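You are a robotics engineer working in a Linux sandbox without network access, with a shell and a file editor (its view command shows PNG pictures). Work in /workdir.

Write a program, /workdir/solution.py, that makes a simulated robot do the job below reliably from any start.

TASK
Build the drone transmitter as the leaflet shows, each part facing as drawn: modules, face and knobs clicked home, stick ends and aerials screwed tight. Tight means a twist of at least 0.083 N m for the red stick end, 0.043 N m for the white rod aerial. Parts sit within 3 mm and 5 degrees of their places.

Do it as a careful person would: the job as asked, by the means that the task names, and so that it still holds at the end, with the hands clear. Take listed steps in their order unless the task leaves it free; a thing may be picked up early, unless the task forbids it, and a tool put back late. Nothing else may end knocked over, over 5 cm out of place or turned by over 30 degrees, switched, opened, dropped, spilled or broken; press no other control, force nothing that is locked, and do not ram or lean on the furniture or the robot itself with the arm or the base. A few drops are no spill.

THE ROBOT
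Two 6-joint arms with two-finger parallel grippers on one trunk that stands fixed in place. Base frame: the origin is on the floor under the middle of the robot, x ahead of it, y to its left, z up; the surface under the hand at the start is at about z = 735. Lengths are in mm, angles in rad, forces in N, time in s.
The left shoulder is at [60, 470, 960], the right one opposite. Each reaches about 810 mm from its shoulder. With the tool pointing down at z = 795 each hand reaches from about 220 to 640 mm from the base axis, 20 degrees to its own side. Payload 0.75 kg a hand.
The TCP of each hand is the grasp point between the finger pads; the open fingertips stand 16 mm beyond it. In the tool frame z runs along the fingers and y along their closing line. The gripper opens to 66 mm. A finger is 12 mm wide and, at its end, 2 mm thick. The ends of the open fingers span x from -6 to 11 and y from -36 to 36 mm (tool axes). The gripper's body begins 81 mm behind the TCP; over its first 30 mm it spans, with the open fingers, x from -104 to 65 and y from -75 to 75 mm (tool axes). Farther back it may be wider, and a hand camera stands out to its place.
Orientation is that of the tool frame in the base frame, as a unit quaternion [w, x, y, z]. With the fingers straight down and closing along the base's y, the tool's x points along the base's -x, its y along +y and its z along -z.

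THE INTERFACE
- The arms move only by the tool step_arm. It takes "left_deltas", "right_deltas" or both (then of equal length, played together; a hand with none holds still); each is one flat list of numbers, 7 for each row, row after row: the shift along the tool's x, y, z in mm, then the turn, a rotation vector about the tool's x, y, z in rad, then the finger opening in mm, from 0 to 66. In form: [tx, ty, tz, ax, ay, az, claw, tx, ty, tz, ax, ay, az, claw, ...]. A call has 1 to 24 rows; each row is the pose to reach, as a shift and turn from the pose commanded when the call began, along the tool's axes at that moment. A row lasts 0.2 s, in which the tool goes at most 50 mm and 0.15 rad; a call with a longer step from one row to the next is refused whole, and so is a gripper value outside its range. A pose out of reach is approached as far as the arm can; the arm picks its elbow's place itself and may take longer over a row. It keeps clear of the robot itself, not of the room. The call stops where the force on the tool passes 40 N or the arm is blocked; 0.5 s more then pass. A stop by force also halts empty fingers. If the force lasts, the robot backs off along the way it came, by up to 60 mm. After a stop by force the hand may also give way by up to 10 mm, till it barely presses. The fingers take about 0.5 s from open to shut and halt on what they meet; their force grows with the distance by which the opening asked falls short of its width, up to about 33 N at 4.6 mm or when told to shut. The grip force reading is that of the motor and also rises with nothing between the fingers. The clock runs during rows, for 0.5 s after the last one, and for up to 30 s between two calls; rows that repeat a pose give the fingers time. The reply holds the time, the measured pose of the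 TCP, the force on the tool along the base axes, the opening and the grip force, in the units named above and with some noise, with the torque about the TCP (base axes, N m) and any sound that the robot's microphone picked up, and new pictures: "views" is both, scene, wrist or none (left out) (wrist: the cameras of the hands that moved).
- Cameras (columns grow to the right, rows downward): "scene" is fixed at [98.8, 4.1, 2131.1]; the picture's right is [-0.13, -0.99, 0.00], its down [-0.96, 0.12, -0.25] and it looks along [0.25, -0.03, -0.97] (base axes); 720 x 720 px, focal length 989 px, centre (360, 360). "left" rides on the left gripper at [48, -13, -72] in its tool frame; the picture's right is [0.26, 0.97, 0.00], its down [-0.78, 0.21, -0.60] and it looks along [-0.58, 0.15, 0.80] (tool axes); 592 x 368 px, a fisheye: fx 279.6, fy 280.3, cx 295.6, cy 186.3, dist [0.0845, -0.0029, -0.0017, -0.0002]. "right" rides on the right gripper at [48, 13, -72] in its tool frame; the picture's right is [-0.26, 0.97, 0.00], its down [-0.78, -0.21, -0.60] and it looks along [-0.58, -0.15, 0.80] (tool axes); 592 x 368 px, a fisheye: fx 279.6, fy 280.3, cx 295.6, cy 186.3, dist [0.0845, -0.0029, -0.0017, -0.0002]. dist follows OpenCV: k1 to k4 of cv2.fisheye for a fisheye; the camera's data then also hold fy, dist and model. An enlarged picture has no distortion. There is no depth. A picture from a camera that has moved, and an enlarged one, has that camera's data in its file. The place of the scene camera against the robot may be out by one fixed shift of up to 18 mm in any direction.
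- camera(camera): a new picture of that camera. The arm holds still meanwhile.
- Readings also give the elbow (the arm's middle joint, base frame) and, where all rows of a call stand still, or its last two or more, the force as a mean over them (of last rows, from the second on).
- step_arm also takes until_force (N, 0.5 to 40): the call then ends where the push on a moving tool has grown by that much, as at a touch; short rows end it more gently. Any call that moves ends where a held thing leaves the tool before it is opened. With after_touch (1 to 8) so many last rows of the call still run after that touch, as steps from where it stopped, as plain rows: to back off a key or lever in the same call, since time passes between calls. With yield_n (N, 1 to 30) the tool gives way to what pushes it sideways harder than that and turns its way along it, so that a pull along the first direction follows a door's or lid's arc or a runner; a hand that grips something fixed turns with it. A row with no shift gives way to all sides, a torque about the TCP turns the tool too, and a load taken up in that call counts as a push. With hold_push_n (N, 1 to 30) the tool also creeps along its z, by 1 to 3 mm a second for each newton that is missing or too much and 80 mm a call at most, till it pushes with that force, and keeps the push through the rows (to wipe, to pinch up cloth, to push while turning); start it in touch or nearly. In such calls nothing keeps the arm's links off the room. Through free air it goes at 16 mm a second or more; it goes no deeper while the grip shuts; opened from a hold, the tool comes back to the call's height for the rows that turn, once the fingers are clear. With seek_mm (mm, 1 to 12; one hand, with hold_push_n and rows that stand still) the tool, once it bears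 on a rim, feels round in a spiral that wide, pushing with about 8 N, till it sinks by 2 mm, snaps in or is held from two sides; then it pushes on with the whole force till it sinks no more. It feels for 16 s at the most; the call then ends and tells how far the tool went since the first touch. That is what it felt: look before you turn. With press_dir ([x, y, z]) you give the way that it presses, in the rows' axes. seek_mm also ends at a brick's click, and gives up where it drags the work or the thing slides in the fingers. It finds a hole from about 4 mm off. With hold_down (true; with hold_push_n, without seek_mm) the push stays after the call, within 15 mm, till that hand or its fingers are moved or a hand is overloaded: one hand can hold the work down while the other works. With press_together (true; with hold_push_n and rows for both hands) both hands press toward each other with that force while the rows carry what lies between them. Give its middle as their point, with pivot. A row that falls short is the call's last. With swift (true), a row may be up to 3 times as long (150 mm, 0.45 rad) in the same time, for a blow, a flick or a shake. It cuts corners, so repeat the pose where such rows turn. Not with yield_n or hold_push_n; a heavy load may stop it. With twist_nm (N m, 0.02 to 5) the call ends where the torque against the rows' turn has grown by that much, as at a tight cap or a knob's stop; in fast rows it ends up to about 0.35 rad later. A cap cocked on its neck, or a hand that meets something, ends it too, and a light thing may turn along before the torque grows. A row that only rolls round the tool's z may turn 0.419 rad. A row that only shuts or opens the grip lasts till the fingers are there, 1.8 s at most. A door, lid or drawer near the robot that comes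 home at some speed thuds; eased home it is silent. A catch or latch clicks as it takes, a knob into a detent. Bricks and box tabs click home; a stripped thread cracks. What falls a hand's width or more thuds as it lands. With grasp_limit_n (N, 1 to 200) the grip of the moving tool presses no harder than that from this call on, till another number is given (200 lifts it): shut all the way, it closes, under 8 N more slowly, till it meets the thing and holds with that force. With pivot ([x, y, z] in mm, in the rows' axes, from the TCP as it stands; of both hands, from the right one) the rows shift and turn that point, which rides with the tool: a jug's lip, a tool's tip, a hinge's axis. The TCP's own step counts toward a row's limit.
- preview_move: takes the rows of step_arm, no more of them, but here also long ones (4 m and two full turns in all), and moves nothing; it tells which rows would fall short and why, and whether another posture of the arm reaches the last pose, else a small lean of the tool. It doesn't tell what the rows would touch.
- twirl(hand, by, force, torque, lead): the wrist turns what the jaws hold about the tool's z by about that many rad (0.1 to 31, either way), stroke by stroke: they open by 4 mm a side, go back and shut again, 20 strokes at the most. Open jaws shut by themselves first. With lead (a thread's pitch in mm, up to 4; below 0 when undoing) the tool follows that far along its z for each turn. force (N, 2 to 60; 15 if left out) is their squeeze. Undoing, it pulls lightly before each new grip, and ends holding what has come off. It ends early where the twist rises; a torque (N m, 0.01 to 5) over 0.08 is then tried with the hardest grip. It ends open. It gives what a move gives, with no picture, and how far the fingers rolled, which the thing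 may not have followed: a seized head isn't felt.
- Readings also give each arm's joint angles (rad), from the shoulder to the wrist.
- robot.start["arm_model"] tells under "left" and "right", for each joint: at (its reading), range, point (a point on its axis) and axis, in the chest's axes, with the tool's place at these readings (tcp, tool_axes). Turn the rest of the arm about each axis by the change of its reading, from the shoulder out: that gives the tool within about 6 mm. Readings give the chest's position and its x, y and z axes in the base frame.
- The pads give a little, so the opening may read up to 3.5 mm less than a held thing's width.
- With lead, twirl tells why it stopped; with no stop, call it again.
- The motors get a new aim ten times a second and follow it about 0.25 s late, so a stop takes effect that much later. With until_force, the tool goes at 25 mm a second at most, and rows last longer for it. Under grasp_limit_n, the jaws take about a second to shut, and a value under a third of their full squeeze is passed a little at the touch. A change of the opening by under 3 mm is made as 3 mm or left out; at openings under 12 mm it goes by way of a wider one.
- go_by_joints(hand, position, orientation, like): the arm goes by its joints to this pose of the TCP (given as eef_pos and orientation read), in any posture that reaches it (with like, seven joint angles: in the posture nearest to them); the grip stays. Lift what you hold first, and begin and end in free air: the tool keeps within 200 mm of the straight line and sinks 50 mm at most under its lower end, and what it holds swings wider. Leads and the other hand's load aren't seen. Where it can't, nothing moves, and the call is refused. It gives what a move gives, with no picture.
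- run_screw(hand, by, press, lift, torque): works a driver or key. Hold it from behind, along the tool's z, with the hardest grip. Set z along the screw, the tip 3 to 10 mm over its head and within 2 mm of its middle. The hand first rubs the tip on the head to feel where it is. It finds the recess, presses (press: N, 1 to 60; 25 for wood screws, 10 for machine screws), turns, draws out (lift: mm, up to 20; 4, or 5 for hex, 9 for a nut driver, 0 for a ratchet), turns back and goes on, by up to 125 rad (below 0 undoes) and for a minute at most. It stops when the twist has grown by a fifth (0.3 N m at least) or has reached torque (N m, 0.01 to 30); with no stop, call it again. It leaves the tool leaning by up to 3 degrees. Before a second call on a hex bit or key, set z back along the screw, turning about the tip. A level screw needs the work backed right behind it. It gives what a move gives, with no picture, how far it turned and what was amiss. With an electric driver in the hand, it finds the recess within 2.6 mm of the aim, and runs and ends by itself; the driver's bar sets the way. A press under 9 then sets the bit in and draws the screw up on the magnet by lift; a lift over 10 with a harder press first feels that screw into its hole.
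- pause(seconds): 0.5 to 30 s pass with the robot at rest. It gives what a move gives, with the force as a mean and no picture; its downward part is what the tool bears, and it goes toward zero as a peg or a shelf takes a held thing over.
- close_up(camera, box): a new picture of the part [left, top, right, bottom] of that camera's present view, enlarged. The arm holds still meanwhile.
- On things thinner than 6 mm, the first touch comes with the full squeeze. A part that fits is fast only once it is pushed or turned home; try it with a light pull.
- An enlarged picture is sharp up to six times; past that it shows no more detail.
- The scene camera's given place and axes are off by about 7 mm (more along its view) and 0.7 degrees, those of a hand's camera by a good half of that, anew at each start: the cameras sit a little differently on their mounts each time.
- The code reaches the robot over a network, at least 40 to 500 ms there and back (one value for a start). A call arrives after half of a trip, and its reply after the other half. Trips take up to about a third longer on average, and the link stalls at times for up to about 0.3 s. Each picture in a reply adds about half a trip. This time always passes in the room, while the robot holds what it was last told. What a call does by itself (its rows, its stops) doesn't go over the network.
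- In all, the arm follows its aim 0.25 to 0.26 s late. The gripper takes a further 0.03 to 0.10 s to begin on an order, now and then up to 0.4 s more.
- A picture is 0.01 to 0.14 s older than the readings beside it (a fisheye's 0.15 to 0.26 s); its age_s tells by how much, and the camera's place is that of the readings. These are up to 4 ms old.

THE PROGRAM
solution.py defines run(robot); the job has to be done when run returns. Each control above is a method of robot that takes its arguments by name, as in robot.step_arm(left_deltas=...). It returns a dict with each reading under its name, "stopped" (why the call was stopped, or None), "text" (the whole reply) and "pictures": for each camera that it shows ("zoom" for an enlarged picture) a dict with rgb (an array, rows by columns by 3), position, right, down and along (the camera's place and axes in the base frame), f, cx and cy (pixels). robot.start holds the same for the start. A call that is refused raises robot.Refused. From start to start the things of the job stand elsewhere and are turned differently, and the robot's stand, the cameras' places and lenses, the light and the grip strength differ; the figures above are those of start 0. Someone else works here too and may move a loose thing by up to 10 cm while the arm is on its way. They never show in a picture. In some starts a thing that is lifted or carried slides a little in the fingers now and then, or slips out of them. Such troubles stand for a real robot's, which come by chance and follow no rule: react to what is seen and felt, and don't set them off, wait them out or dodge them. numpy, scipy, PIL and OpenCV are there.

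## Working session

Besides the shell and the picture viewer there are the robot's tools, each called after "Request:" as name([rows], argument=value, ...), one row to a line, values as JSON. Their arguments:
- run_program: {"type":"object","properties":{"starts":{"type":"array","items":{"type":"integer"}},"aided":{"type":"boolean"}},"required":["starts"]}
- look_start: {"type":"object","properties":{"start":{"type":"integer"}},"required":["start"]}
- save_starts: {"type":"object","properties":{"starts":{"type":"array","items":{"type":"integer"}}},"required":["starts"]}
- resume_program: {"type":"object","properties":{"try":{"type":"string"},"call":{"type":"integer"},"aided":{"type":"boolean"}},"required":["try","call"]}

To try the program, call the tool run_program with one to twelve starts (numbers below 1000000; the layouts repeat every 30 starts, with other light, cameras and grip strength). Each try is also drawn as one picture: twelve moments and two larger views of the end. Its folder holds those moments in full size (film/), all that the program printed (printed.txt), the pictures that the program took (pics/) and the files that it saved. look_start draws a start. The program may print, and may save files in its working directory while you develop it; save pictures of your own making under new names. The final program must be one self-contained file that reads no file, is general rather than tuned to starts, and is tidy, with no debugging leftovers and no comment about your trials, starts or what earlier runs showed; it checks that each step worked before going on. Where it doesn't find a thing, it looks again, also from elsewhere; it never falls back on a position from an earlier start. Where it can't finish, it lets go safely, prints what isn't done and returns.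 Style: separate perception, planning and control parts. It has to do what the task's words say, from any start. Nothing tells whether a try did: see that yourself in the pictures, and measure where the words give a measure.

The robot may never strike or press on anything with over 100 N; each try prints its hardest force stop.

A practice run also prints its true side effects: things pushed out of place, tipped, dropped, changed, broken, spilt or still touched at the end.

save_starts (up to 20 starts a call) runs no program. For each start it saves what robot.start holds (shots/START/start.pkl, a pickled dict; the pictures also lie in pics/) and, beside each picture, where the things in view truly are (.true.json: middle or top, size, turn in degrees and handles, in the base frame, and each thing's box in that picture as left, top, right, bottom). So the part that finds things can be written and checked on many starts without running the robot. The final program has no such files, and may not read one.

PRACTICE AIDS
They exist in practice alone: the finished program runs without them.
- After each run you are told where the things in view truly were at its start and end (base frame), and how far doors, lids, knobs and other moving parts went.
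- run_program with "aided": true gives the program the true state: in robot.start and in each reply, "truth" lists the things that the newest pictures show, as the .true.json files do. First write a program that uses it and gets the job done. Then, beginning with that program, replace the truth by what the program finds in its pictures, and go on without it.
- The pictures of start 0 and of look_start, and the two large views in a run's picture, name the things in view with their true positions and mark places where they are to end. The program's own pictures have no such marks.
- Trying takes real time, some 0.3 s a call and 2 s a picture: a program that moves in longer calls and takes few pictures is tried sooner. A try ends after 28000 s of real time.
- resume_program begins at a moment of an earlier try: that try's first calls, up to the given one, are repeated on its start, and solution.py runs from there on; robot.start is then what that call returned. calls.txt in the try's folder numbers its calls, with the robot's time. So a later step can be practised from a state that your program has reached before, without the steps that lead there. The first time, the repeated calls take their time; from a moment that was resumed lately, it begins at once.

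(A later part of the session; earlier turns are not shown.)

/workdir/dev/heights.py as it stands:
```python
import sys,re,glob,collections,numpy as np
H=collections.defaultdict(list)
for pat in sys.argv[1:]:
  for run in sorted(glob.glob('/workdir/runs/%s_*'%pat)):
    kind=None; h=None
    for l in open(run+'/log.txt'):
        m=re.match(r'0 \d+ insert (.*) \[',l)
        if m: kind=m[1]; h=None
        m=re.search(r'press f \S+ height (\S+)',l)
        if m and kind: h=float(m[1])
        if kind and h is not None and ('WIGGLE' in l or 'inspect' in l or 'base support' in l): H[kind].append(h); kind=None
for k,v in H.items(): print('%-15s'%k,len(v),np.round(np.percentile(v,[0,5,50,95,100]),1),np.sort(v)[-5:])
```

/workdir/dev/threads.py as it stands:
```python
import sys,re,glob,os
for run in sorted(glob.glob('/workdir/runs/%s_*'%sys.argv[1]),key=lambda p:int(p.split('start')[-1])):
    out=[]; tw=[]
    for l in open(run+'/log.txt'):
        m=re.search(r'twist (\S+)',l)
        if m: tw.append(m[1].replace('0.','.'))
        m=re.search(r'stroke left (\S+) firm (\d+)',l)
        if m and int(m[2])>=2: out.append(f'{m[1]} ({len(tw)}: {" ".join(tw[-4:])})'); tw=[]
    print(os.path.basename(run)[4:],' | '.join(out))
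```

Request:
run_program(starts=[38,40,41,230,260,112,114,31,32,33,34,36])

```text
start 38: the program ran to its end; ended at 2532 s after 1750 calls; force stops 0; side effects: none; picture: runs/057_start38/film.png
truly, at the start (base frame, mm): grey transmitter base middle [510.0, -37.0, 749.0], turned 176.0 degrees; green transmitter board middle [585.0, 220.0, 743.0], turned 61.0 degrees; teal transmitter battery middle [319.0, 42.0, 747.0], turned -30.0 degrees; control stick unit middle [358.0, 116.0, 762.0], turned -111.0 degrees; orange toggle switch unit middle [283.0, 233.0, 761.0], turned -86.0 degrees; silver vibration motor middle [527.0, 136.0, 748.0], turned 103.0 degrees; control stick unit middle [322.0, 366.0, 762.0], turned 0.0 degrees; orange toggle switch unit middle [466.0, 335.0, 761.0], turned 168.0 degrees; silver vibration motor middle [329.0, 263.0, 748.0], turned 173.0 degrees; blue display module middle [623.0, 376.0, 744.0], turned 164.0 degrees; silver radio module middle [370.0, 179.0, 744.0], turned 32.0 degrees; cream transmitter face middle [543.0, -290.0, 751.0], turned -8.0 degrees; red stick end middle [378.0, -457.0, 741.0], turned -48.0 degrees; yellow-topped knob middle [452.0, 77.0, 742.0], turned -45.0 degrees; white rod aerial middle [307.0, -292.0, 793.0], turned -114.0 degrees; red stick end middle [381.0, -294.0, 741.0], turned -164.0 degrees
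truly, at the end (base frame, mm): grey transmitter base middle [385.0, -178.0, 749.0], turned -124.0 degrees; green transmitter board middle [388.0, -180.0, 749.0], turned -124.0 degrees; teal transmitter battery middle [337.0, -145.0, 753.0], turned -124.0 degrees; control stick unit middle [412.0, -134.0, 768.0], turned -124.0 degrees; orange toggle switch unit middle [450.0, -154.0, 767.0], turned -124.0 degrees; silver vibration motor middle [372.0, -102.0, 754.0], turned 84.0 degrees; control stick unit middle [353.0, -220.0, 768.0], turned -125.0 degrees; orange toggle switch unit middle [387.0, -248.0, 767.0], turned 56.0 degrees; silver vibration motor middle [309.0, -194.0, 754.0], turned -120.0 degrees; blue display module middle [373.0, -170.0, 760.0], turned -125.0 degrees; silver radio module middle [403.0, -191.0, 759.0], turned 55.0 degrees; cream transmitter face middle [376.0, -172.0, 772.0], turned -124.0 degrees; red stick end middle [353.0, -220.0, 795.0], turned -72.0 degrees; yellow-topped knob middle [404.0, -224.0, 782.0], turned -63.0 degrees; white rod aerial middle [420.0, -251.0, 803.0], turned -95.0 degrees; red stick end middle [412.0, -134.0, 795.0], turned -85.0 degrees
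built

start 40: the program ran to its end; ended at 2393 s after 1838 calls; force stops 0; side effects: none; picture: runs/057_start40/film.png
truly, at the start (base frame, mm): grey transmitter base middle [520.0, -24.0, 749.0], turned -89.0 degrees; green transmitter board middle [598.0, 137.0, 743.0], turned 113.0 degrees; teal transmitter battery middle [504.0, 375.0, 747.0], turned 120.0 degrees; control stick unit middle [648.0, -30.0, 762.0], turned 168.0 degrees; orange toggle switch unit middle [477.0, 278.0, 761.0], turned 44.0 degrees; silver vibration motor middle [293.0, 197.0, 748.0], turned 22.0 degrees; control stick unit middle [365.0, 102.0, 762.0], turned 161.0 degrees; orange toggle switch unit middle [376.0, 203.0, 761.0], turned 20.0 degrees; silver vibration motor middle [328.0, -142.0, 748.0], turned -147.0 degrees; blue display module middle [678.0, 186.0, 744.0], turned -73.0 degrees; silver radio module middle [548.0, 270.0, 744.0], turned 171.0 degrees; cream transmitter face middle [535.0, -318.0, 751.0], turned 52.0 degrees; red stick end middle [334.0, 48.0, 741.0], turned -10.0 degrees; yellow-topped knob middle [478.0, 144.0, 742.0], turned -154.0 degrees; white rod aerial middle [379.0, -329.0, 793.0], turned -117.0 degrees; red stick end middle [369.0, -236.0, 741.0], turned 118.0 degrees
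truly, at the end (base frame, mm): grey transmitter base middle [400.0, -181.0, 749.0], turned -142.0 degrees; green transmitter board middle [402.0, -184.0, 749.0], turned -142.0 degrees; control stick unit middle [358.0, -212.0, 768.0], turned -142.0 degrees; orange toggle switch unit middle [381.0, -248.0, 767.0], turned -142.0 degrees; silver vibration motor middle [323.0, -174.0, 754.0], turned 42.0 degrees; control stick unit middle [439.0, -147.0, 768.0], turned 38.0 degrees; orange toggle switch unit middle [469.0, -178.0, 767.0], turned 38.0 degrees; silver vibration motor middle [411.0, -104.0, 754.0], turned 177.0 degrees; blue display module middle [391.0, -170.0, 760.0], turned -142.0 degrees; silver radio module middle [414.0, -199.0, 759.0], turned -142.0 degrees; cream transmitter face middle [394.0, -173.0, 772.0], turned -141.0 degrees; red stick end middle [358.0, -212.0, 795.0], turned -105.0 degrees; yellow-topped knob middle [405.0, -231.0, 782.0], turned 169.0 degrees; white rod aerial middle [412.0, -262.0, 803.0], turned -97.0 degrees; red stick end middle [439.0, -147.0, 795.0], turned 105.0 degrees; yellow-topped knob middle [447.0, -197.0, 782.0], turned 62.0 degrees
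built

start 41: the program ran to its end; ended at 2754 s after 1755 calls; force stops 0; side effects: none; picture: runs/057_start41/film.png
truly, at the start (base frame, mm): grey transmitter base middle [581.0, -23.0, 749.0], turned 3.0 degrees; green transmitter board middle [654.0, 274.0, 743.0], turned 169.0 degrees; teal transmitter battery middle [441.0, 149.0, 747.0], turned 99.0 degrees; control stick unit middle [568.0, 109.0, 762.0], turned -9.0 degrees; orange toggle switch unit middle [305.0, 220.0, 761.0], turned 128.0 degrees; silver vibration motor middle [497.0, 316.0, 748.0], turned 104.0 degrees; control stick unit middle [362.0, 243.0, 762.0], turned 11.0 degrees; orange toggle switch unit middle [536.0, 190.0, 761.0], turned -133.0 degrees; silver vibration motor middle [452.0, 87.0, 748.0], turned -69.0 degrees; blue display module middle [485.0, 370.0, 744.0], turned 58.0 degrees; silver radio module middle [542.0, 349.0, 744.0], turned -75.0 degrees; cream transmitter face middle [377.0, -95.0, 751.0], turned 85.0 degrees; red stick end middle [385.0, 296.0, 741.0], turned 146.0 degrees; yellow-topped knob middle [341.0, -297.0, 742.0], turned 114.0 degrees; white rod aerial middle [465.0, -266.0, 793.0], turned -124.0 degrees; red stick end middle [352.0, -235.0, 741.0], turned 97.0 degrees
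truly, at the end (base frame, mm): grey transmitter base middle [375.0, -155.0, 749.0], turned 16.0 degrees; green transmitter board middle [374.0, -152.0, 749.0], turned 16.0 degrees; teal transmitter battery middle [391.0, -211.0, 753.0], turned 16.0 degrees; control stick unit middle [326.0, -172.0, 768.0], turned -164.0 degrees; orange toggle switch unit middle [310.0, -132.0, 767.0], turned 16.0 degrees; silver vibration motor middle [444.0, -192.0, 754.0], turned -30.0 degrees; control stick unit middle [426.0, -144.0, 768.0], turned 16.0 degrees; orange toggle switch unit middle [418.0, -101.0, 767.0], turned -164.0 degrees; silver vibration motor middle [337.0, -222.0, 754.0], turned -40.0 degrees; blue display module middle [379.0, -169.0, 760.0], turned 16.0 degrees; silver radio module middle [369.0, -134.0, 759.0], turned -164.0 degrees; cream transmitter face middle [378.0, -166.0, 772.0], turned 16.0 degrees; red stick end middle [426.0, -144.0, 795.0], turned 73.0 degrees; yellow-topped knob middle [338.0, -123.0, 782.0], turned 9.0 degrees; white rod aerial middle [394.0, -77.0, 803.0], turned -104.0 degrees; red stick end middle [326.0, -172.0, 795.0], turned 144.0 degrees
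built

start 230: the program ran to its end; ended at 2575 s after 1934 calls; force stops 0; side effects: none; picture: runs/057_start230/film.png
truly, at the start (base frame, mm): grey transmitter base middle [605.0, -37.0, 749.0], turned -101.0 degrees; green transmitter board middle [677.0, 189.0, 743.0], turned -108.0 degrees; teal transmitter battery middle [444.0, 154.0, 747.0], turned 54.0 degrees; control stick unit middle [588.0, 165.0, 762.0], turned -24.0 degrees; orange toggle switch unit middle [420.0, 241.0, 761.0], turned -150.0 degrees; silver vibration motor middle [491.0, 261.0, 748.0], turned 30.0 degrees; control stick unit middle [703.0, 320.0, 762.0], turned -41.0 degrees; orange toggle switch unit middle [482.0, 417.0, 761.0], turned -78.0 degrees; silver vibration motor middle [475.0, 349.0, 748.0], turned -18.0 degrees; blue display module middle [390.0, 38.0, 744.0], turned -173.0 degrees; silver radio module middle [580.0, 225.0, 744.0], turned 160.0 degrees; cream transmitter face middle [576.0, -323.0, 751.0], turned -76.0 degrees; red stick end middle [463.0, -117.0, 741.0], turned -165.0 degrees; yellow-topped knob middle [387.0, -349.0, 742.0], turned 87.0 degrees; white rod aerial middle [418.0, -241.0, 793.0], turned -122.0 degrees; red stick end middle [388.0, 121.0, 741.0], turned -71.0 degrees
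truly, at the end (base frame, mm): grey transmitter base middle [501.0, -372.0, 749.0], turned -148.0 degrees; green transmitter board middle [503.0, -375.0, 749.0], turned -148.0 degrees; teal transmitter battery middle [471.0, -324.0, 753.0], turned -148.0 degrees; control stick unit middle [544.0, -342.0, 768.0], turned -148.0 degrees; orange toggle switch unit middle [570.0, -376.0, 767.0], turned 32.0 degrees; silver vibration motor middle [520.0, -297.0, 754.0], turned -12.0 degrees; control stick unit middle [456.0, -398.0, 768.0], turned 32.0 degrees; orange toggle switch unit middle [476.0, -436.0, 767.0], turned -148.0 degrees; silver vibration motor middle [425.0, -357.0, 754.0], turned 30.0 degrees; blue display module middle [493.0, -360.0, 760.0], turned -148.0 degrees; silver radio module middle [513.0, -391.0, 759.0], turned 33.0 degrees; cream transmitter face middle [496.0, -363.0, 772.0], turned -147.0 degrees; red stick end middle [456.0, -398.0, 795.0], turned -159.0 degrees; yellow-topped knob middle [546.0, -392.0, 782.0], turned 132.0 degrees; white rod aerial middle [505.0, -453.0, 803.0], turned -148.0 degrees; red stick end middle [544.0, -342.0, 795.0], turned -66.0 degrees
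built

start 260: the program ran to its end; ended at 2788 s after 1893 calls; force stops 0; side effects: none; picture: runs/057_start260/film.png
truly, at the start (base frame, mm): grey transmitter base middle [605.0, -37.0, 749.0], turned -101.0 degrees; green transmitter board middle [677.0, 189.0, 743.0], turned -108.0 degrees; teal transmitter battery middle [444.0, 154.0, 747.0], turned 54.0 degrees; control stick unit middle [588.0, 165.0, 762.0], turned -24.0 degrees; orange toggle switch unit middle [420.0, 241.0, 761.0], turned -150.0 degrees; silver vibration motor middle [491.0, 261.0, 748.0], turned 30.0 degrees; control stick unit middle [703.0, 320.0, 762.0], turned -41.0 degrees; orange toggle switch unit middle [482.0, 417.0, 761.0], turned -78.0 degrees; silver vibration motor middle [475.0, 349.0, 748.0], turned -18.0 degrees; blue display module middle [390.0, 38.0, 744.0], turned -173.0 degrees; silver radio module middle [580.0, 225.0, 744.0], turned 160.0 degrees; cream transmitter face middle [576.0, -323.0, 751.0], turned -76.0 degrees; red stick end middle [463.0, -117.0, 741.0], turned -165.0 degrees; yellow-topped knob middle [387.0, -349.0, 742.0], turned 87.0 degrees; white rod aerial middle [418.0, -241.0, 793.0], turned -122.0 degrees; red stick end middle [388.0, 121.0, 741.0], turned -71.0 degrees
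truly, at the end (base frame, mm): grey transmitter base middle [506.0, -364.0, 749.0], turned -121.0 degrees; green transmitter board middle [509.0, -366.0, 749.0], turned -121.0 degrees; teal transmitter battery middle [457.0, -335.0, 753.0], turned -121.0 degrees; control stick unit middle [530.0, -318.0, 768.0], turned -121.0 degrees; orange toggle switch unit middle [570.0, -337.0, 767.0], turned 59.0 degrees; silver vibration motor middle [488.0, -289.0, 754.0], turned 121.0 degrees; control stick unit middle [477.0, -408.0, 768.0], turned -121.0 degrees; orange toggle switch unit middle [512.0, -433.0, 767.0], turned -121.0 degrees; silver vibration motor middle [431.0, -385.0, 754.0], turned -64.0 degrees; blue display module middle [493.0, -357.0, 760.0], turned -121.0 degrees; silver radio module middle [525.0, -376.0, 759.0], turned 59.0 degrees; cream transmitter face middle [497.0, -359.0, 772.0], turned -121.0 degrees; red stick end middle [477.0, -408.0, 795.0], turned 95.0 degrees; yellow-topped knob middle [555.0, -362.0, 782.0], turned -155.0 degrees; white rod aerial middle [546.0, -435.0, 803.0], turned -152.0 degrees; red stick end middle [530.0, -318.0, 795.0], turned 128.0 degrees
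built

start 112: the program ran to its end; ended at 2325 s after 1743 calls; force stops 0; side effects: none; picture: runs/057_start112/film.png
truly, at the start (base frame, mm): grey transmitter base middle [527.0, 60.0, 749.0], turned 0.0 degrees; green transmitter board middle [708.0, 183.0, 743.0], turned -162.0 degrees; teal transmitter battery middle [377.0, -77.0, 747.0], turned 14.0 degrees; control stick unit middle [429.0, 256.0, 762.0], turned -81.0 degrees; orange toggle switch unit middle [583.0, 217.0, 761.0], turned 37.0 degrees; silver vibration motor middle [648.0, 155.0, 748.0], turned 138.0 degrees; control stick unit middle [471.0, 384.0, 762.0], turned -36.0 degrees; orange toggle switch unit middle [644.0, 307.0, 761.0], turned 162.0 degrees; silver vibration motor middle [497.0, 266.0, 748.0], turned 130.0 degrees; blue display module middle [628.0, 352.0, 744.0], turned -166.0 degrees; silver radio module middle [508.0, 193.0, 744.0], turned -126.0 degrees; cream transmitter face middle [650.0, -188.0, 751.0], turned -177.0 degrees; red stick end middle [512.0, -299.0, 741.0], turned 19.0 degrees; yellow-topped knob middle [438.0, -455.0, 742.0], turned -32.0 degrees; white rod aerial middle [450.0, -356.0, 793.0], turned -89.0 degrees; red stick end middle [432.0, -260.0, 741.0], turned 162.0 degrees
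truly, at the end (base frame, mm): grey transmitter base middle [436.0, -181.0, 749.0], turned 31.0 degrees; control stick unit middle [393.0, -210.0, 768.0], turned -149.0 degrees; orange toggle switch unit middle [367.0, -175.0, 767.0], turned 30.0 degrees; control stick unit middle [482.0, -157.0, 768.0], turned -150.0 degrees; orange toggle switch unit middle [463.0, -118.0, 767.0], turned 31.0 degrees; silver vibration motor middle [415.0, -256.0, 754.0], turned 102.0 degrees; blue display module middle [444.0, -194.0, 760.0], turned 31.0 degrees; silver radio module middle [425.0, -162.0, 759.0], turned -149.0 degrees; cream transmitter face middle [442.0, -190.0, 772.0], turned 31.0 degrees; red stick end middle [482.0, -157.0, 795.0], turned -37.0 degrees; yellow-topped knob middle [438.0, -132.0, 782.0], turned -69.0 degrees; white rod aerial middle [434.0, -100.0, 803.0], turned -60.0 degrees; red stick end middle [393.0, -210.0, 795.0], turned -112.0 degrees; yellow-topped knob middle [392.0, -159.0, 782.0], turned 69.0 degrees; white rod aerial middle [366.0, -141.0, 803.0], turned -104.0 degrees; peg block middle [449.0, -379.0, 743.0], turned -89.0 degrees
built

start 114: the program ran to its end; ended at 2676 s after 1948 calls; force stops 0; side effects: none; picture: runs/057_start114/film.png
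truly, at the start (base frame, mm): grey transmitter base middle [514.0, 157.0, 749.0], turned -89.0 degrees; green transmitter board middle [673.0, 500.0, 743.0], turned 140.0 degrees; teal transmitter battery middle [435.0, 473.0, 747.0], turned -102.0 degrees; control stick unit middle [370.0, 588.0, 762.0], turned -178.0 degrees; orange toggle switch unit middle [533.0, 275.0, 761.0], turned -128.0 degrees; silver vibration motor middle [310.0, 395.0, 748.0], turned 94.0 degrees; control stick unit middle [529.0, 430.0, 762.0], turned -160.0 degrees; orange toggle switch unit middle [632.0, 240.0, 761.0], turned 105.0 degrees; silver vibration motor middle [632.0, 166.0, 748.0], turned 129.0 degrees; blue display module middle [376.0, 357.0, 744.0], turned 163.0 degrees; silver radio module middle [511.0, 510.0, 744.0], turned -173.0 degrees; cream transmitter face middle [603.0, -71.0, 751.0], turned 118.0 degrees; red stick end middle [464.0, -172.0, 741.0], turned 167.0 degrees; yellow-topped knob middle [381.0, -20.0, 742.0], turned 83.0 degrees; white rod aerial middle [306.0, -98.0, 793.0], turned -81.0 degrees; red stick end middle [368.0, 184.0, 741.0], turned -167.0 degrees
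truly, at the end (base frame, mm): grey transmitter base middle [438.0, -197.0, 749.0], turned -136.0 degrees; green transmitter board middle [441.0, -200.0, 749.0], turned -137.0 degrees; teal transmitter battery middle [398.0, -156.0, 753.0], turned -137.0 degrees; control stick unit middle [399.0, -231.0, 768.0], turned -137.0 degrees; orange toggle switch unit middle [507.0, -188.0, 767.0], turned -136.0 degrees; silver vibration motor middle [361.0, -197.0, 754.0], turned -108.0 degrees; control stick unit middle [474.0, -160.0, 768.0], turned -137.0 degrees; orange toggle switch unit middle [425.0, -265.0, 767.0], turned 43.0 degrees; blue display module middle [428.0, -187.0, 760.0], turned -137.0 degrees; silver radio module middle [454.0, -213.0, 759.0], turned -136.0 degrees; cream transmitter face middle [431.0, -190.0, 772.0], turned -136.0 degrees; red stick end middle [474.0, -160.0, 795.0], turned -25.0 degrees; yellow-topped knob middle [486.0, -208.0, 782.0], turned 96.0 degrees; white rod aerial middle [458.0, -276.0, 803.0], turned -107.0 degrees; red stick end middle [399.0, -231.0, 795.0], turned 50.0 degrees; yellow-topped knob middle [448.0, -246.0, 782.0], turned 48.0 degrees
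built

start 31: the program ran to its end; ended at 2306 s after 1643 calls; force stops 0; side effects: none; picture: runs/057_start31/film.png
truly, at the start (base frame, mm): grey transmitter base middle [513.0, -116.0, 749.0], turned 38.0 degrees; green transmitter board middle [543.0, 370.0, 743.0], turned -74.0 degrees; teal transmitter battery middle [365.0, 193.0, 747.0], turned -105.0 degrees; control stick unit middle [510.0, 98.0, 762.0], turned -161.0 degrees; orange toggle switch unit middle [323.0, 54.0, 761.0], turned -162.0 degrees; silver vibration motor middle [423.0, 354.0, 748.0], turned -155.0 degrees; control stick unit middle [614.0, 57.0, 762.0], turned -167.0 degrees; orange toggle switch unit middle [328.0, -86.0, 761.0], turned 97.0 degrees; silver vibration motor middle [450.0, 46.0, 748.0], turned 32.0 degrees; blue display module middle [642.0, 240.0, 744.0], turned 129.0 degrees; silver radio module middle [345.0, 4.0, 744.0], turned -174.0 degrees; cream transmitter face middle [532.0, -380.0, 751.0], turned 103.0 degrees; red stick end middle [371.0, 40.0, 741.0], turned -25.0 degrees; yellow-topped knob middle [394.0, -301.0, 742.0], turned -176.0 degrees; white rod aerial middle [379.0, -373.0, 793.0], turned -121.0 degrees; red stick end middle [304.0, -171.0, 741.0], turned 172.0 degrees
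truly, at the end (base frame, mm): grey transmitter base middle [417.0, -209.0, 749.0], turned 24.0 degrees; teal transmitter battery middle [441.0, -261.0, 753.0], turned 24.0 degrees; control stick unit middle [370.0, -232.0, 768.0], turned 24.0 degrees; orange toggle switch unit middle [451.0, -149.0, 767.0], turned -156.0 degrees; silver vibration motor middle [490.0, -235.0, 754.0], turned -160.0 degrees; control stick unit middle [465.0, -190.0, 768.0], turned -156.0 degrees; orange toggle switch unit middle [349.0, -195.0, 767.0], turned 24.0 degrees; silver vibration motor middle [387.0, -280.0, 754.0], turned -80.0 degrees; blue display module middle [423.0, -222.0, 760.0], turned 24.0 degrees; silver radio module middle [408.0, -189.0, 759.0], turned -156.0 degrees; cream transmitter face middle [421.0, -219.0, 772.0], turned 24.0 degrees; red stick end middle [465.0, -190.0, 795.0], turned 140.0 degrees; yellow-topped knob middle [375.0, -182.0, 782.0], turned -136.0 degrees; white rod aerial middle [424.0, -128.0, 803.0], turned -82.0 degrees; red stick end middle [370.0, -232.0, 795.0], turned -14.0 degrees; yellow-topped knob middle [425.0, -160.0, 782.0], turned 155.0 degrees
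built

start 32: the program ran to its end; ended at 2966 s after 1834 calls; force stops 0; side effects: none; picture: runs/057_start32/film.png
truly, at the start (base frame, mm): grey transmitter base middle [568.0, 11.0, 749.0], turned -164.0 degrees; green transmitter board middle [373.0, 8.0, 743.0], turned 26.0 degrees; teal transmitter battery middle [387.0, 337.0, 747.0], turned 101.0 degrees; control stick unit middle [673.0, 218.0, 762.0], turned 141.0 degrees; orange toggle switch unit middle [538.0, 261.0, 761.0], turned 128.0 degrees; silver vibration motor middle [365.0, -73.0, 748.0], turned -4.0 degrees; control stick unit middle [527.0, 412.0, 762.0], turned 71.0 degrees; orange toggle switch unit middle [280.0, 146.0, 761.0], turned 9.0 degrees; silver vibration motor middle [477.0, 137.0, 748.0], turned 170.0 degrees; blue display module middle [359.0, 257.0, 744.0], turned 145.0 degrees; silver radio module middle [304.0, 375.0, 744.0], turned -33.0 degrees; cream transmitter face middle [604.0, -230.0, 751.0], turned 6.0 degrees; red stick end middle [380.0, -152.0, 741.0], turned 170.0 degrees; yellow-topped knob middle [319.0, -78.0, 742.0], turned 107.0 degrees; white rod aerial middle [445.0, -321.0, 793.0], turned -95.0 degrees; red stick end middle [436.0, -74.0, 741.0], turned -106.0 degrees
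truly, at the end (base frame, mm): grey transmitter base middle [365.0, -176.0, 749.0], turned 176.0 degrees; green transmitter board middle [365.0, -179.0, 749.0], turned 176.0 degrees; teal transmitter battery middle [369.0, -118.0, 753.0], turned 176.0 degrees; control stick unit middle [418.0, -176.0, 768.0], turned -4.0 degrees; orange toggle switch unit middle [307.0, -212.0, 767.0], turned -4.0 degrees; silver vibration motor middle [425.0, -126.0, 754.0], turned 53.0 degrees; control stick unit middle [314.0, -170.0, 768.0], turned 176.0 degrees; orange toggle switch unit middle [419.0, -220.0, 767.0], turned -4.0 degrees; silver vibration motor middle [313.0, -119.0, 754.0], turned 149.0 degrees; blue display module middle [366.0, -161.0, 760.0], turned 176.0 degrees; silver radio module middle [364.0, -198.0, 759.0], turned -4.0 degrees; cream transmitter face middle [366.0, -165.0, 772.0], turned 176.0 degrees; red stick end middle [418.0, -176.0, 795.0], turned -42.0 degrees; yellow-topped knob middle [390.0, -219.0, 782.0], turned 100.0 degrees; white rod aerial middle [321.0, -243.0, 803.0], turned -80.0 degrees; red stick end middle [314.0, -170.0, 795.0], turned -13.0 degrees
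built

start 33: the program ran to its end; ended at 3107 s after 1917 calls; force stops 0; side effects: none; picture: runs/057_start33/film.png
truly, at the start (base frame, mm): grey transmitter base middle [544.0, 152.0, 749.0], turned 70.0 degrees; green transmitter board middle [357.0, 453.0, 743.0], turned 170.0 degrees; teal transmitter battery middle [294.0, 117.0, 747.0], turned -148.0 degrees; control stick unit middle [596.0, 383.0, 762.0], turned 80.0 degrees; orange toggle switch unit middle [302.0, 302.0, 761.0], turned 163.0 degrees; silver vibration motor middle [278.0, 217.0, 748.0], turned -164.0 degrees; control stick unit middle [384.0, 253.0, 762.0], turned 101.0 degrees; orange toggle switch unit middle [322.0, 538.0, 761.0], turned -23.0 degrees; silver vibration motor middle [368.0, 65.0, 748.0], turned 59.0 degrees; silver radio module middle [407.0, 49.0, 744.0], turned 99.0 degrees; cream transmitter face middle [505.0, -94.0, 751.0], turned 79.0 degrees; red stick end middle [280.0, -222.0, 741.0], turned 169.0 degrees; yellow-topped knob middle [306.0, -36.0, 742.0], turned -169.0 degrees; white rod aerial middle [426.0, -257.0, 793.0], turned -99.0 degrees; red stick end middle [344.0, -125.0, 741.0], turned 108.0 degrees; yellow-topped knob middle [381.0, -191.0, 742.0], turned 0.0 degrees
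truly, at the end (base frame, mm): grey transmitter base middle [357.0, -137.0, 749.0], turned 37.0 degrees; green transmitter board middle [356.0, -134.0, 749.0], turned 37.0 degrees; teal transmitter battery middle [392.0, -183.0, 753.0], turned 37.0 degrees; control stick unit middle [401.0, -107.0, 768.0], turned -143.0 degrees; orange toggle switch unit middle [289.0, -138.0, 767.0], turned -143.0 degrees; silver vibration motor middle [435.0, -146.0, 754.0], turned 157.0 degrees; control stick unit middle [318.0, -170.0, 768.0], turned -143.0 degrees; orange toggle switch unit middle [378.0, -71.0, 767.0], turned 37.0 degrees; silver vibration motor middle [345.0, -213.0, 754.0], turned -40.0 degrees; blue display module middle [367.0, -149.0, 760.0], turned 37.0 degrees; silver radio module middle [344.0, -119.0, 759.0], turned -143.0 degrees; cream transmitter face middle [364.0, -145.0, 772.0], turned 37.0 degrees; red stick end middle [401.0, -107.0, 795.0], turned 119.0 degrees; yellow-topped knob middle [311.0, -120.0, 782.0], turned -177.0 degrees; white rod aerial middle [347.0, -56.0, 803.0], turned -84.0 degrees; red stick end middle [318.0, -170.0, 795.0], turned 149.0 degrees
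built

start 34: the program ran to its end; ended at 2948 s after 1787 calls; force stops 0; side effects: none; picture: runs/057_start34/film.png
truly, at the start (base frame, mm): grey transmitter base middle [521.0, -138.0, 749.0], turned -88.0 degrees; green transmitter board middle [481.0, 14.0, 743.0], turned -88.0 degrees; teal transmitter battery middle [385.0, 137.0, 747.0], turned -104.0 degrees; control stick unit middle [390.0, -20.0, 762.0], turned 12.0 degrees; orange toggle switch unit middle [504.0, 206.0, 761.0], turned -60.0 degrees; silver vibration motor middle [620.0, 44.0, 748.0], turned 115.0 degrees; control stick unit middle [305.0, 139.0, 762.0], turned -28.0 degrees; orange toggle switch unit middle [318.0, -54.0, 761.0], turned -77.0 degrees; silver vibration motor middle [372.0, -112.0, 748.0], turned -168.0 degrees; blue display module middle [326.0, 245.0, 744.0], turned -122.0 degrees; silver radio module middle [573.0, 59.0, 744.0], turned -56.0 degrees; cream transmitter face middle [492.0, -362.0, 751.0], turned -111.0 degrees; red stick end middle [447.0, 102.0, 741.0], turned -55.0 degrees; yellow-topped knob middle [244.0, -35.0, 742.0], turned -152.0 degrees; white rod aerial middle [299.0, -393.0, 793.0], turned -113.0 degrees; red stick end middle [371.0, -533.0, 741.0], turned -37.0 degrees
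truly, at the end (base frame, mm): grey transmitter base middle [376.0, -188.0, 749.0], turned -96.0 degrees; green transmitter board middle [380.0, -188.0, 749.0], turned -96.0 degrees; teal transmitter battery middle [319.0, -181.0, 753.0], turned -96.0 degrees; control stick unit middle [379.0, -136.0, 768.0], turned 84.0 degrees; orange toggle switch unit middle [411.0, -248.0, 767.0], turned -96.0 degrees; silver vibration motor middle [317.0, -238.0, 754.0], turned -69.0 degrees; control stick unit middle [368.0, -239.0, 768.0], turned -97.0 degrees; orange toggle switch unit middle [423.0, -137.0, 767.0], turned -96.0 degrees; silver vibration motor middle [329.0, -126.0, 754.0], turned -171.0 degrees; blue display module middle [362.0, -186.0, 760.0], turned -96.0 degrees; silver radio module middle [399.0, -190.0, 759.0], turned -96.0 degrees; cream transmitter face middle [366.0, -187.0, 772.0], turned -96.0 degrees; red stick end middle [368.0, -239.0, 795.0], turned 91.0 degrees; yellow-topped knob middle [415.0, -219.0, 782.0], turned -162.0 degrees; white rod aerial middle [442.0, -235.0, 803.0], turned -81.0 degrees; red stick end middle [379.0, -136.0, 795.0], turned 24.0 degrees
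built

start 36: the program ran to its end; ended at 2693 s after 1679 calls; force stops 0; side effects: none; picture: runs/057_start36/film.png
truly, at the start (base frame, mm): grey transmitter base middle [472.0, -120.0, 749.0], turned 80.0 degrees; green transmitter board middle [502.0, 53.0, 743.0], turned 91.0 degrees; teal transmitter battery middle [331.0, -90.0, 747.0], turned -139.0 degrees; control stick unit middle [600.0, 277.0, 762.0], turned 43.0 degrees; orange toggle switch unit middle [452.0, 347.0, 761.0], turned 21.0 degrees; silver vibration motor middle [285.0, 46.0, 748.0], turned 14.0 degrees; control stick unit middle [335.0, -14.0, 762.0], turned 175.0 degrees; orange toggle switch unit middle [565.0, 4.0, 761.0], turned 101.0 degrees; silver vibration motor middle [581.0, 82.0, 748.0], turned -115.0 degrees; blue display module middle [456.0, 149.0, 744.0], turned 54.0 degrees; silver radio module middle [399.0, 240.0, 744.0], turned 146.0 degrees; cream transmitter face middle [551.0, -457.0, 751.0], turned 95.0 degrees; red stick end middle [437.0, 70.0, 741.0], turned -124.0 degrees; yellow-topped knob middle [642.0, -106.0, 742.0], turned 68.0 degrees; white rod aerial middle [373.0, -333.0, 793.0], turned -125.0 degrees; red stick end middle [338.0, 41.0, 741.0], turned -78.0 degrees
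truly, at the end (base frame, mm): grey transmitter base middle [421.0, -211.0, 749.0], turned 125.0 degrees; green transmitter board middle [418.0, -213.0, 749.0], turned 125.0 degrees; teal transmitter battery middle [468.0, -178.0, 753.0], turned 125.0 degrees; control stick unit middle [393.0, -168.0, 768.0], turned 125.0 degrees; orange toggle switch unit middle [356.0, -189.0, 767.0], turned 125.0 degrees; silver vibration motor middle [497.0, -226.0, 754.0], turned -41.0 degrees; control stick unit middle [453.0, -252.0, 768.0], turned 125.0 degrees; orange toggle switch unit middle [421.0, -280.0, 767.0], turned -55.0 degrees; silver vibration motor middle [432.0, -135.0, 754.0], turned -106.0 degrees; blue display module middle [433.0, -203.0, 760.0], turned 125.0 degrees; silver radio module middle [403.0, -224.0, 759.0], turned -55.0 degrees; cream transmitter face middle [430.0, -205.0, 772.0], turned 125.0 degrees; red stick end middle [393.0, -168.0, 795.0], turned 51.0 degrees; yellow-topped knob middle [371.0, -213.0, 782.0], turned 148.0 degrees; white rod aerial middle [340.0, -219.0, 803.0], turned -85.0 degrees; red stick end middle [453.0, -252.0, 795.0], turned -4.0 degrees
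built
```

```bash
cd /workdir && python3 dev/sum.py 057 | cut -c1-220 | head -40; python3 dev/threads.py 057 | cut -c1-200 | head -20; python3 dev/heights.py 057 | cut -c1-200 | head -20
```

```text
057_start31 (17) 866:face is not where it was; END 1643 calls, t 2306 cpu 56
057_start32 (17) 84:board is not where it was; 1041:stick unit slipped; END 1834 calls, t 2966 cpu 67
057_start33 (17) 390:board is not where it was; 397:rummage board [69, 0]; 401:rummage [311.5 395.9 742.4] [0.0 0.0 1.0]; 1008:stick unit slipped; END 1917 calls, t 3107 cpu 67
057_start34 (17) 188:battery slipped; 213:battery slipped; 219:rummage battery [69, 0]; 223:rummage [328.2 -645.1 748.7] [0.0 1.0 -0.0]; 227:battery lies otherwise; 1127:WIGGLE; END 1787 calls, t 2948 cpu 64
057_start36 (17) END 1679 calls, t 2693 cpu 56
057_start38 (17) 772:stick unit slipped; END 1750 calls, t 2531 cpu 56
057_start40 (17) 446:display module was not gripped well; END 1838 calls, t 2393 cpu 67
057_start41 (17) 347:radio module is not where it was; END 1755 calls, t 2753 cpu 58
057_start112 (17) 471:WIGGLE; END 1743 calls, t 2325 cpu 54
057_start114 (17) 333:battery slipped; END 1948 calls, t 2676 cpu 61
057_start230 (17) END 1934 calls, t 2575 cpu 66
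057_start260 (17) 79:battery is not where it was; 1573:insp stick end s0.57 [-0.7 -0.2 4.3|-4.0 9.5 0.0]; END 1893 calls, t 2788 cpu 69
start31 -0.28 (5: .09 .13 .16 .19) | -0.00 (6: .01 .08 .13 .15) | -0.26 (3: .14 .13 .17) | -0.18 (4: .09 .11 .06 .12) | -0.10 (3: .09 .13 .13)
start32 -0.37 (6: .12 .18 .18 .27) | -0.18 (4: .14 .16 .12 .25) | -0.19 (4: .07 .09 .17 .16) | -0.27 (5: .12 .05 .04 .16)
start33 -0.37 (6: .12 .17 .20 .31) | -0.37 (6: -.05 .02 .19 .21) | -0.91 (6: .11 .08 -.01 -.01) | -0.09 (3: .09 .10 .17) | -0.28 (5: .07 .07 .13 .09)
start34 -0.37 (6: .02 -.01 .16 .13) | -0.90 (12: .12 .11 .07 -.01) | -0.37 (6: .07 .08 .12 .13) | -0.28 (5: .07 .16 .16 .09)
start36 -0.18 (4: .14 .06 .18 .17) | -0.09 (3: .14 .17 .18) | -0.28 (5: .04 .09 .11 .18) | -0.36 (6: .09 .08 .07 .10)
start38 -0.72 (10: .13 .12 .23 .19) | -0.28 (5: .15 .12 .17 .18) | -0.19 (4: .07 .13 .11 .09) | -0.18 (4: .07 .12 .15 .14)
start40 -0.36 (6: .07 .16 .20 .23) | -0.18 (4: .12 .21 .15 .24) | -0.09 (3: .15 .09 .17) | -0.10 (3: .10 .14 .11)
start41 0.05 (3: .19 .21 .31) | 0.04 (5: .11 .15 .14 .20) | -0.36 (6: .06 .07 .10 .13) | -0.37 (6: .06 .06 .12 .16) | -0.81 (5: .09 .07 .06 .12)
start112 -0.37 (6: -.04 .10 .11 .24) | -0.62 (3: .20 .16 .20) | 0.03 (3: .15 .21 .19) | -0.09 (3: .10 .09 .10) | -0.09 (3: .11 .16 .13)
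start114 -0.35 (6: -.00 .07 .20 .22) | -0.61 (3: .22 .21 .15) | -0.37 (6: .09 .16 .13 .27) | -0.09 (3: .12 .09 .17) | -0.28 (5: .05 .17 .16 .11)
start230 -0.09 (3: .20 .19 .30) | -0.38 (6: .21 .16 .12 .08) | -0.63 (3: .24 .25 .18) | -0.10 (3: .14 .11 .12) | -0.28 (5: .14 .06 .05 .09)
start260 -1.26 (18: .09 .10 -.01 -.02) | -0.18 (4: .11 .15 .21 .23) | -0.28 (5: .07 .09 .08 .14) | -0.37 (6: .06 .05 .08 .19) | -0.82 (5: .09 .10 .07 .15)
battery         12 [-0.4 -0.4  0.   1.1  1.4] [0.1 0.2 0.9 0.9 1.4]
board           12 [-1.  -0.9 -0.5 -0.4 -0.3] [-0.5 -0.4 -0.4 -0.4 -0.3]
radio module    12 [-1.3 -1.2 -0.6  1.8  3.6] [-0.4 -0.3  0.   0.3  3.6]
display module  12 [-1.1 -0.9 -0.6 -0.2  0. ] [-0.5 -0.5 -0.4 -0.3 -0. ]
motor           24 [-1.5 -1.2 -0.3  0.2  0.3] [-0.   0.2  0.2  0.2  0.3]
toggle switch   24 [-0.8 -0.5  0.   0.4  0.7] [0.4 0.4 0.4 0.4 0.7]
stick unit      24 [0.2 0.3 1.  1.5 1.5] [1.1 1.3 1.4 1.5 1.5]
face            12 [-1.7 -1.6 -1.  -0.4 -0.3] [-0.9 -0.4 -0.4 -0.4 -0.3]
knob            24 [-2.6 -2.4 -1.4 -0.8  3.9] [-1.1 -1.  -1.  -0.8  3.9]
stick end       24 [-0.3 -0.1  0.7  1.3  1.4] [1.  1.  1.1 1.3 1.4]
aerial          24 [0.5 0.8 3.3 4.8 5. ] [4.1 4.1 4.5 4.8 5. ]
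```

```bash
cd /workdir && cat dev/build.py | head -70; ls runs/057_start38 | head -20; ls runs | awk -F_start '{print $2}' | sort -n | uniq | tr '\n' ' '
```

```text
import sys,glob,json,re
# usage: build.py [--final] [--resume RUN CALL] [--stop N] [experiment.py]
a=sys.argv[1:]; s='\n\n\n'.join(open(f).read().strip('\n') for f in sorted(glob.glob('/workdir/src/*.py')))+'\n'; cfg={}
if '--final' in a: s=''.join(l for l in s.splitlines(True) if not l.rstrip().endswith('# DEV'))
else:
    if '--resume' in a: i=a.index('--resume'); cfg['resume']=[a[i+1],int(a[i+2])]
    if '--stop' in a: cfg['stop']=int(a[a.index('--stop')+1])
    s+='\n\n'+open('/workdir/dev/harness.py').read().replace("json.load(open('/workdir/dev/config.json'))",repr(cfg))
    for x in a:
        if x.endswith('.py'): s+='\n\n'+open(x).read()
open('/workdir/solution.py','w').write(s); compile(s,'s','exec'); print(len(s.splitlines()),'lines',cfg)

import ast as _ast, collections as _c
_tree=_ast.parse(''.join(open(_f).read() for _f in sorted(__import__('glob').glob('/workdir/src/*.py'))))
def _names(body):
    for n in body:
        if isinstance(n,(_ast.FunctionDef,_ast.ClassDef)): yield n.name
        elif isinstance(n,_ast.Assign): yield from (x.id for t in n.targets for x in _ast.walk(t) if isinstance(x,_ast.Name) and isinstance(x.ctx,_ast.Store))
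for _b in [_tree]+[n for n in _tree.body if isinstance(n,_ast.ClassDef)]:
    _d=[k for k,v in _c.Counter(_names(_b.body)).items() if v>1]
    assert not _d, ('DUPLICATE NAMES',_d)
calls.txt
ck_1037.pkl
ck_1079.pkl
ck_1122.pkl
ck_1161.pkl
ck_1194.pkl
ck_1237.pkl
ck_1282.pkl
ck_1363.pkl
ck_1399.pkl
ck_142.pkl
ck_1441.pkl
ck_1507.pkl
ck_1548.pkl
ck_1629.pkl
ck_1670.pkl
ck_188.pkl
ck_242.pkl
ck_280.pkl
ck_324.pkl
0 1 2 3 4 5 6 7 8 9 10 11 12 13 14 15 16 17 18 19 20 21 22 23 24 25 26 27 28 29 30 31 32 33 34 35 36 37 38 40 41 45 50 51 52 53 54 55 56 57 58 59 60 61 62 64 65 66 68 70 72 75 76 79 80 82 84 90 91 93 95 97 99 101 103 104 107 108 109 110 112 114 120 122 124 126 128 130 131 132 135 136 137 138 140 151 153 155 157 159 163 164 169 170 180 182 186 191 200 211 214 216 220 221 222 223 224 225 227 228 229 230 240 242 243 245 247 248 249 256 260 270 272 273 275 
```

```bash
cd /workdir && W=150 dev/lg 057_start260 1 1520 1660 | grep -v "press f\|base support\|load support" | head -70; cat dev/threads.py
```

```text
1531   locate stick end [-0.2 0.6 -0.2 | 0.1 0.1 0.0]
1531 CHECKPOINT t 2221 cpu 60
1531 take right stick end [442.7 -115.8 743.8] lean 0 cost 0.0
1536   locate stick end [0.4 -0.0 -1.1 | -0.0 0.1 0.0]
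1539   locate stick end [0.0 0.1 -0.2 | -0.0 0.0 0.0]
1543   at grip [-0.0 0.2 0.1 | 0.2 0.3 -0.3]
1544   gap 11.7 of 12.3 [-0.0 -0.3 -0.0 | 0.1 0.3 -0.4]
1547 insert stick end [52.0 8.0 50.6]
1555   align [-0.1 0.1 0.5 | 0.2 0.1 0.0]
1573 inspect stick end support 0 0.57 [-0.7 -0.2 4.3 | -4.0 9.5 0.0] clicked False
1573 CHECKPOINT t 2282 cpu 61
1585   stroke left 17.63 firm 0 gap 11.80 [0.3 0.0 -0.3]
1593   stroke left 12.24 firm 0 gap 12.00 [0.1 -0.5 -1.4]
1602   stroke left 6.86 firm 0 gap 11.80 [0.9 -0.3 -0.6]
1611   stroke left 1.47 firm 0 gap 11.40 [-0.0 -0.3 0.2]
1618   stroke left 0.17 firm 0 gap 11.40 [0.1 2.7 -0.5]
1626   twist 0.11
1627   twist 0.15
1628   twist 0.21
1629   twist 0.23
1629   stroke left -0.18 firm 3 gap 11.50 [-0.2 -0.2 -1.0]
1633 CHECKPOINT t 2378 cpu 62
1633 take right aerial [399.9 -279.6 793.1] lean 0 cost 0.0
1637   locate aerial [0.5 -0.2 -0.5 | -0.2 0.0 -0.0]
1640   locate aerial [-0.0 0.1 -0.2 | -0.0 0.1 0.0]
1641   at grip [0.2 -0.0 -0.5 | 0.0 -0.1 -0.1]
1642   gap 12.2 of 13.9 [0.5 -0.0 -0.2 | -0.0 -0.1 -0.2]
1645 insert aerial [-40.0 81.0 20.0]
1653   align [0.7 0.2 1.5 | 0.3 -0.3 -0.1]
import sys,re,glob,os
for run in sorted(glob.glob('/workdir/runs/%s_*'%sys.argv[1]),key=lambda p:int(p.split('start')[-1])):
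    out=[]; tw=[]
    for l in open(run+'/log.txt'):
        m=re.search(r'twist (\S+)',l)
        if m: tw.append(m[1].replace('0.','.'))
        m=re.search(r'stroke left (\S+) firm (\d+)',l)
        if m and int(m[2])>=2: out.append(f'{m[1]} ({len(tw)}: {" ".join(tw[-4:])})'); tw=[]
    print(os.path.basename(run)[4:],' | '.join(out))
```

```bash
cd /workdir && grep -n "stroke left\|twist\|^[01] [0-9]* insert \(stick end\|aerial\)" runs/057_start34/log.txt | cut -c1-110 | awk '{ if ($0 ~ /twist/) printf "%s ", $NF; else print "\n" $0 }' | grep -v '^$' | head -40;  grep -n "stroke left\|twist\|^[01] [0-9]* insert \(stick end\|aerial\)" runs/057_start33/log.txt | cut -c1-110 | awk '{ if ($0 ~ /twist/) printf "%s ", $NF; else print "\n" $0 }' | grep -v '^$' | head -24
```

```text
957:0 1221 insert stick end [-52.0 8.0 50.6]
988:0 1266   stroke left 16.87 firm 0 gap 11.30 [0.2 0.1 -0.2]
990:0 1273   stroke left 11.49 firm 0 gap 11.50 [0.3 0.2 -0.2]
993:0 1281   stroke left 6.11 firm 0 gap 11.50 [0.0 -0.2 -0.6]
999:0 1292   stroke left 0.73 firm 0 gap 12.00 [0.3 -0.0 -0.1]
1001:0 1299   stroke left 0.16 firm 0 gap 12.00 [-2.7 0.6 -0.6]
0.15 0.07 0.02 -0.01 0.16 0.13 
1011:0 1313   stroke left -0.37 firm 3 gap 11.30 [0.4 -0.3 0.1]
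1091:0 1416 insert stick end [52.0 8.0 50.6]
1121:0 1460   stroke left 17.21 firm 0 gap 11.50 [1.2 0.5 0.7]
1123:0 1467   stroke left 11.83 firm 0 gap 11.50 [0.7 -0.3 -0.2]
1128:0 1477   stroke left 6.44 firm 0 gap 11.30 [1.8 0.6 -0.3]
1135:0 1489   stroke left 1.06 firm 0 gap 11.50 [1.7 0.0 -0.5]
1138:0 1497   stroke left 0.17 firm 0 gap 12.00 [-2.3 1.7 -0.4]
0.10 0.05 -0.02 0.01 0.12 0.27 
1147:0 1510   stroke left -0.36 firm 1 gap 11.50 [0.2 0.2 0.7]
0.17 0.21 0.12 0.11 0.07 -0.01 
1155:0 1522   stroke left -0.90 firm 3 gap 11.50 [0.6 1.9 0.6]
1168:0 1541 insert aerial [-40.0 81.0 20.0]
1197:0 1586   stroke left 29.60 firm 0 gap 12.20 [2.0 2.2 -0.3]
1204:0 1598   stroke left 24.22 firm 0 gap 12.20 [0.3 1.1 -0.0]
1209:0 1608   stroke left 18.84 firm 0 gap 12.20 [0.3 1.3 0.5]
1215:0 1619   stroke left 13.45 firm 0 gap 12.20 [0.1 -0.2 -0.6]
1220:0 1629   stroke left 8.08 firm 0 gap 12.00 [0.9 0.2 0.4]
1222:0 1636   stroke left 2.70 firm 0 gap 12.00 [-0.3 -0.7 -0.6]
1225:0 1644   stroke left 0.17 firm 0 gap 12.20 [2.2 3.1 1.2]
0.06 0.11 0.07 0.08 0.12 0.13 
1234:0 1657   stroke left -0.37 firm 3 gap 12.20 [0.4 0.4 0.2]
1244:0 1673 insert aerial [40.0 81.0 20.0]
1273:0 1716   stroke left 29.74 firm 0 gap 12.20 [0.5 1.5 0.2]
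1276:0 1724   stroke left 24.37 firm 0 gap 12.20 [-0.5 0.1 -0.2]
1281:0 1734   stroke left 18.99 firm 0 gap 12.20 [1.0 1.8 0.1]
1283:0 1741   stroke left 13.61 firm 0 gap 12.20 [1.0 1.4 -0.2]
1291:0 1754   stroke left 8.25 firm 0 gap 12.20 [0.3 0.4 0.1]
1293:0 1761   stroke left 2.86 firm 0 gap 12.20 [0.5 0.5 -0.6]
1296:0 1769   stroke left 0.16 firm 0 gap 12.20 [3.6 2.6 -0.5]
0.07 0.07 0.16 0.16 0.09 
1304:0 1781   stroke left -0.28 firm 3 gap 12.20 [0.1 0.3 -0.7]
1081:0 1386 insert stick end [-52.0 8.0 50.6]
1119:0 1436   stroke left 17.25 firm 0 gap 11.40 [0.9 -0.1 -1.4]
1122:0 1444   stroke left 11.87 firm 0 gap 11.40 [0.7 0.3 1.3]
1125:0 1452   stroke left 6.49 firm 0 gap 11.70 [0.5 0.5 0.8]
1128:0 1460   stroke left 1.11 firm 0 gap 11.90 [0.6 0.9 0.3]
1132:0 1469   stroke left 0.16 firm 0 gap 11.60 [-1.3 1.1 -0.7]
0.02 0.12 0.12 0.17 0.20 0.31 
1141:0 1482   stroke left -0.37 firm 3 gap 11.60 [1.7 0.9 -1.0]
1189:0 1544 insert stick end [52.0 8.0 50.6]
1211:0 1582   stroke left 16.95 firm 0 gap 11.20 [1.2 0.0 -0.2]
1214:0 1590   stroke left 11.56 firm 0 gap 11.20 [0.8 -0.4 -0.2]
1216:0 1597   stroke left 6.18 firm 0 gap 11.40 [1.3 0.6 -1.0]
1219:0 1605   stroke left 0.80 firm 0 gap 11.20 [1.3 0.3 -1.0]
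1223:0 1614   stroke left 0.16 firm 0 gap 12.10 [-2.6 0.4 0.2]
0.06 0.02 -0.05 0.02 0.19 0.21 
1234:0 1629   stroke left -0.37 firm 2 gap 11.60 [-0.3 0.0 0.9]
0.21 0.18 0.11 0.08 -0.01 -0.01 
1242:0 1641   stroke left -0.91 firm 4 gap 11.60 [0.1 0.8 0.8]
1254:0 1659 insert aerial [-40.0 81.0 20.0]
1288:0 1707   stroke left 29.74 firm 0 gap 12.20 [1.2 0.4 -0.9]
1291:0 1715   stroke left 24.36 firm 0 gap 12.20 [1.3 0.1 -0.7]
1294:0 1723   stroke left 18.97 firm 0 gap 12.20 [1.3 1.4 0.1]
1296:0 1730   stroke left 13.59 firm 0 gap 12.20 [1.1 1.1 -0.8]
1299:0 1738   stroke left 8.20 firm 0 gap 12.20 [1.1 0.1 -0.9]
```

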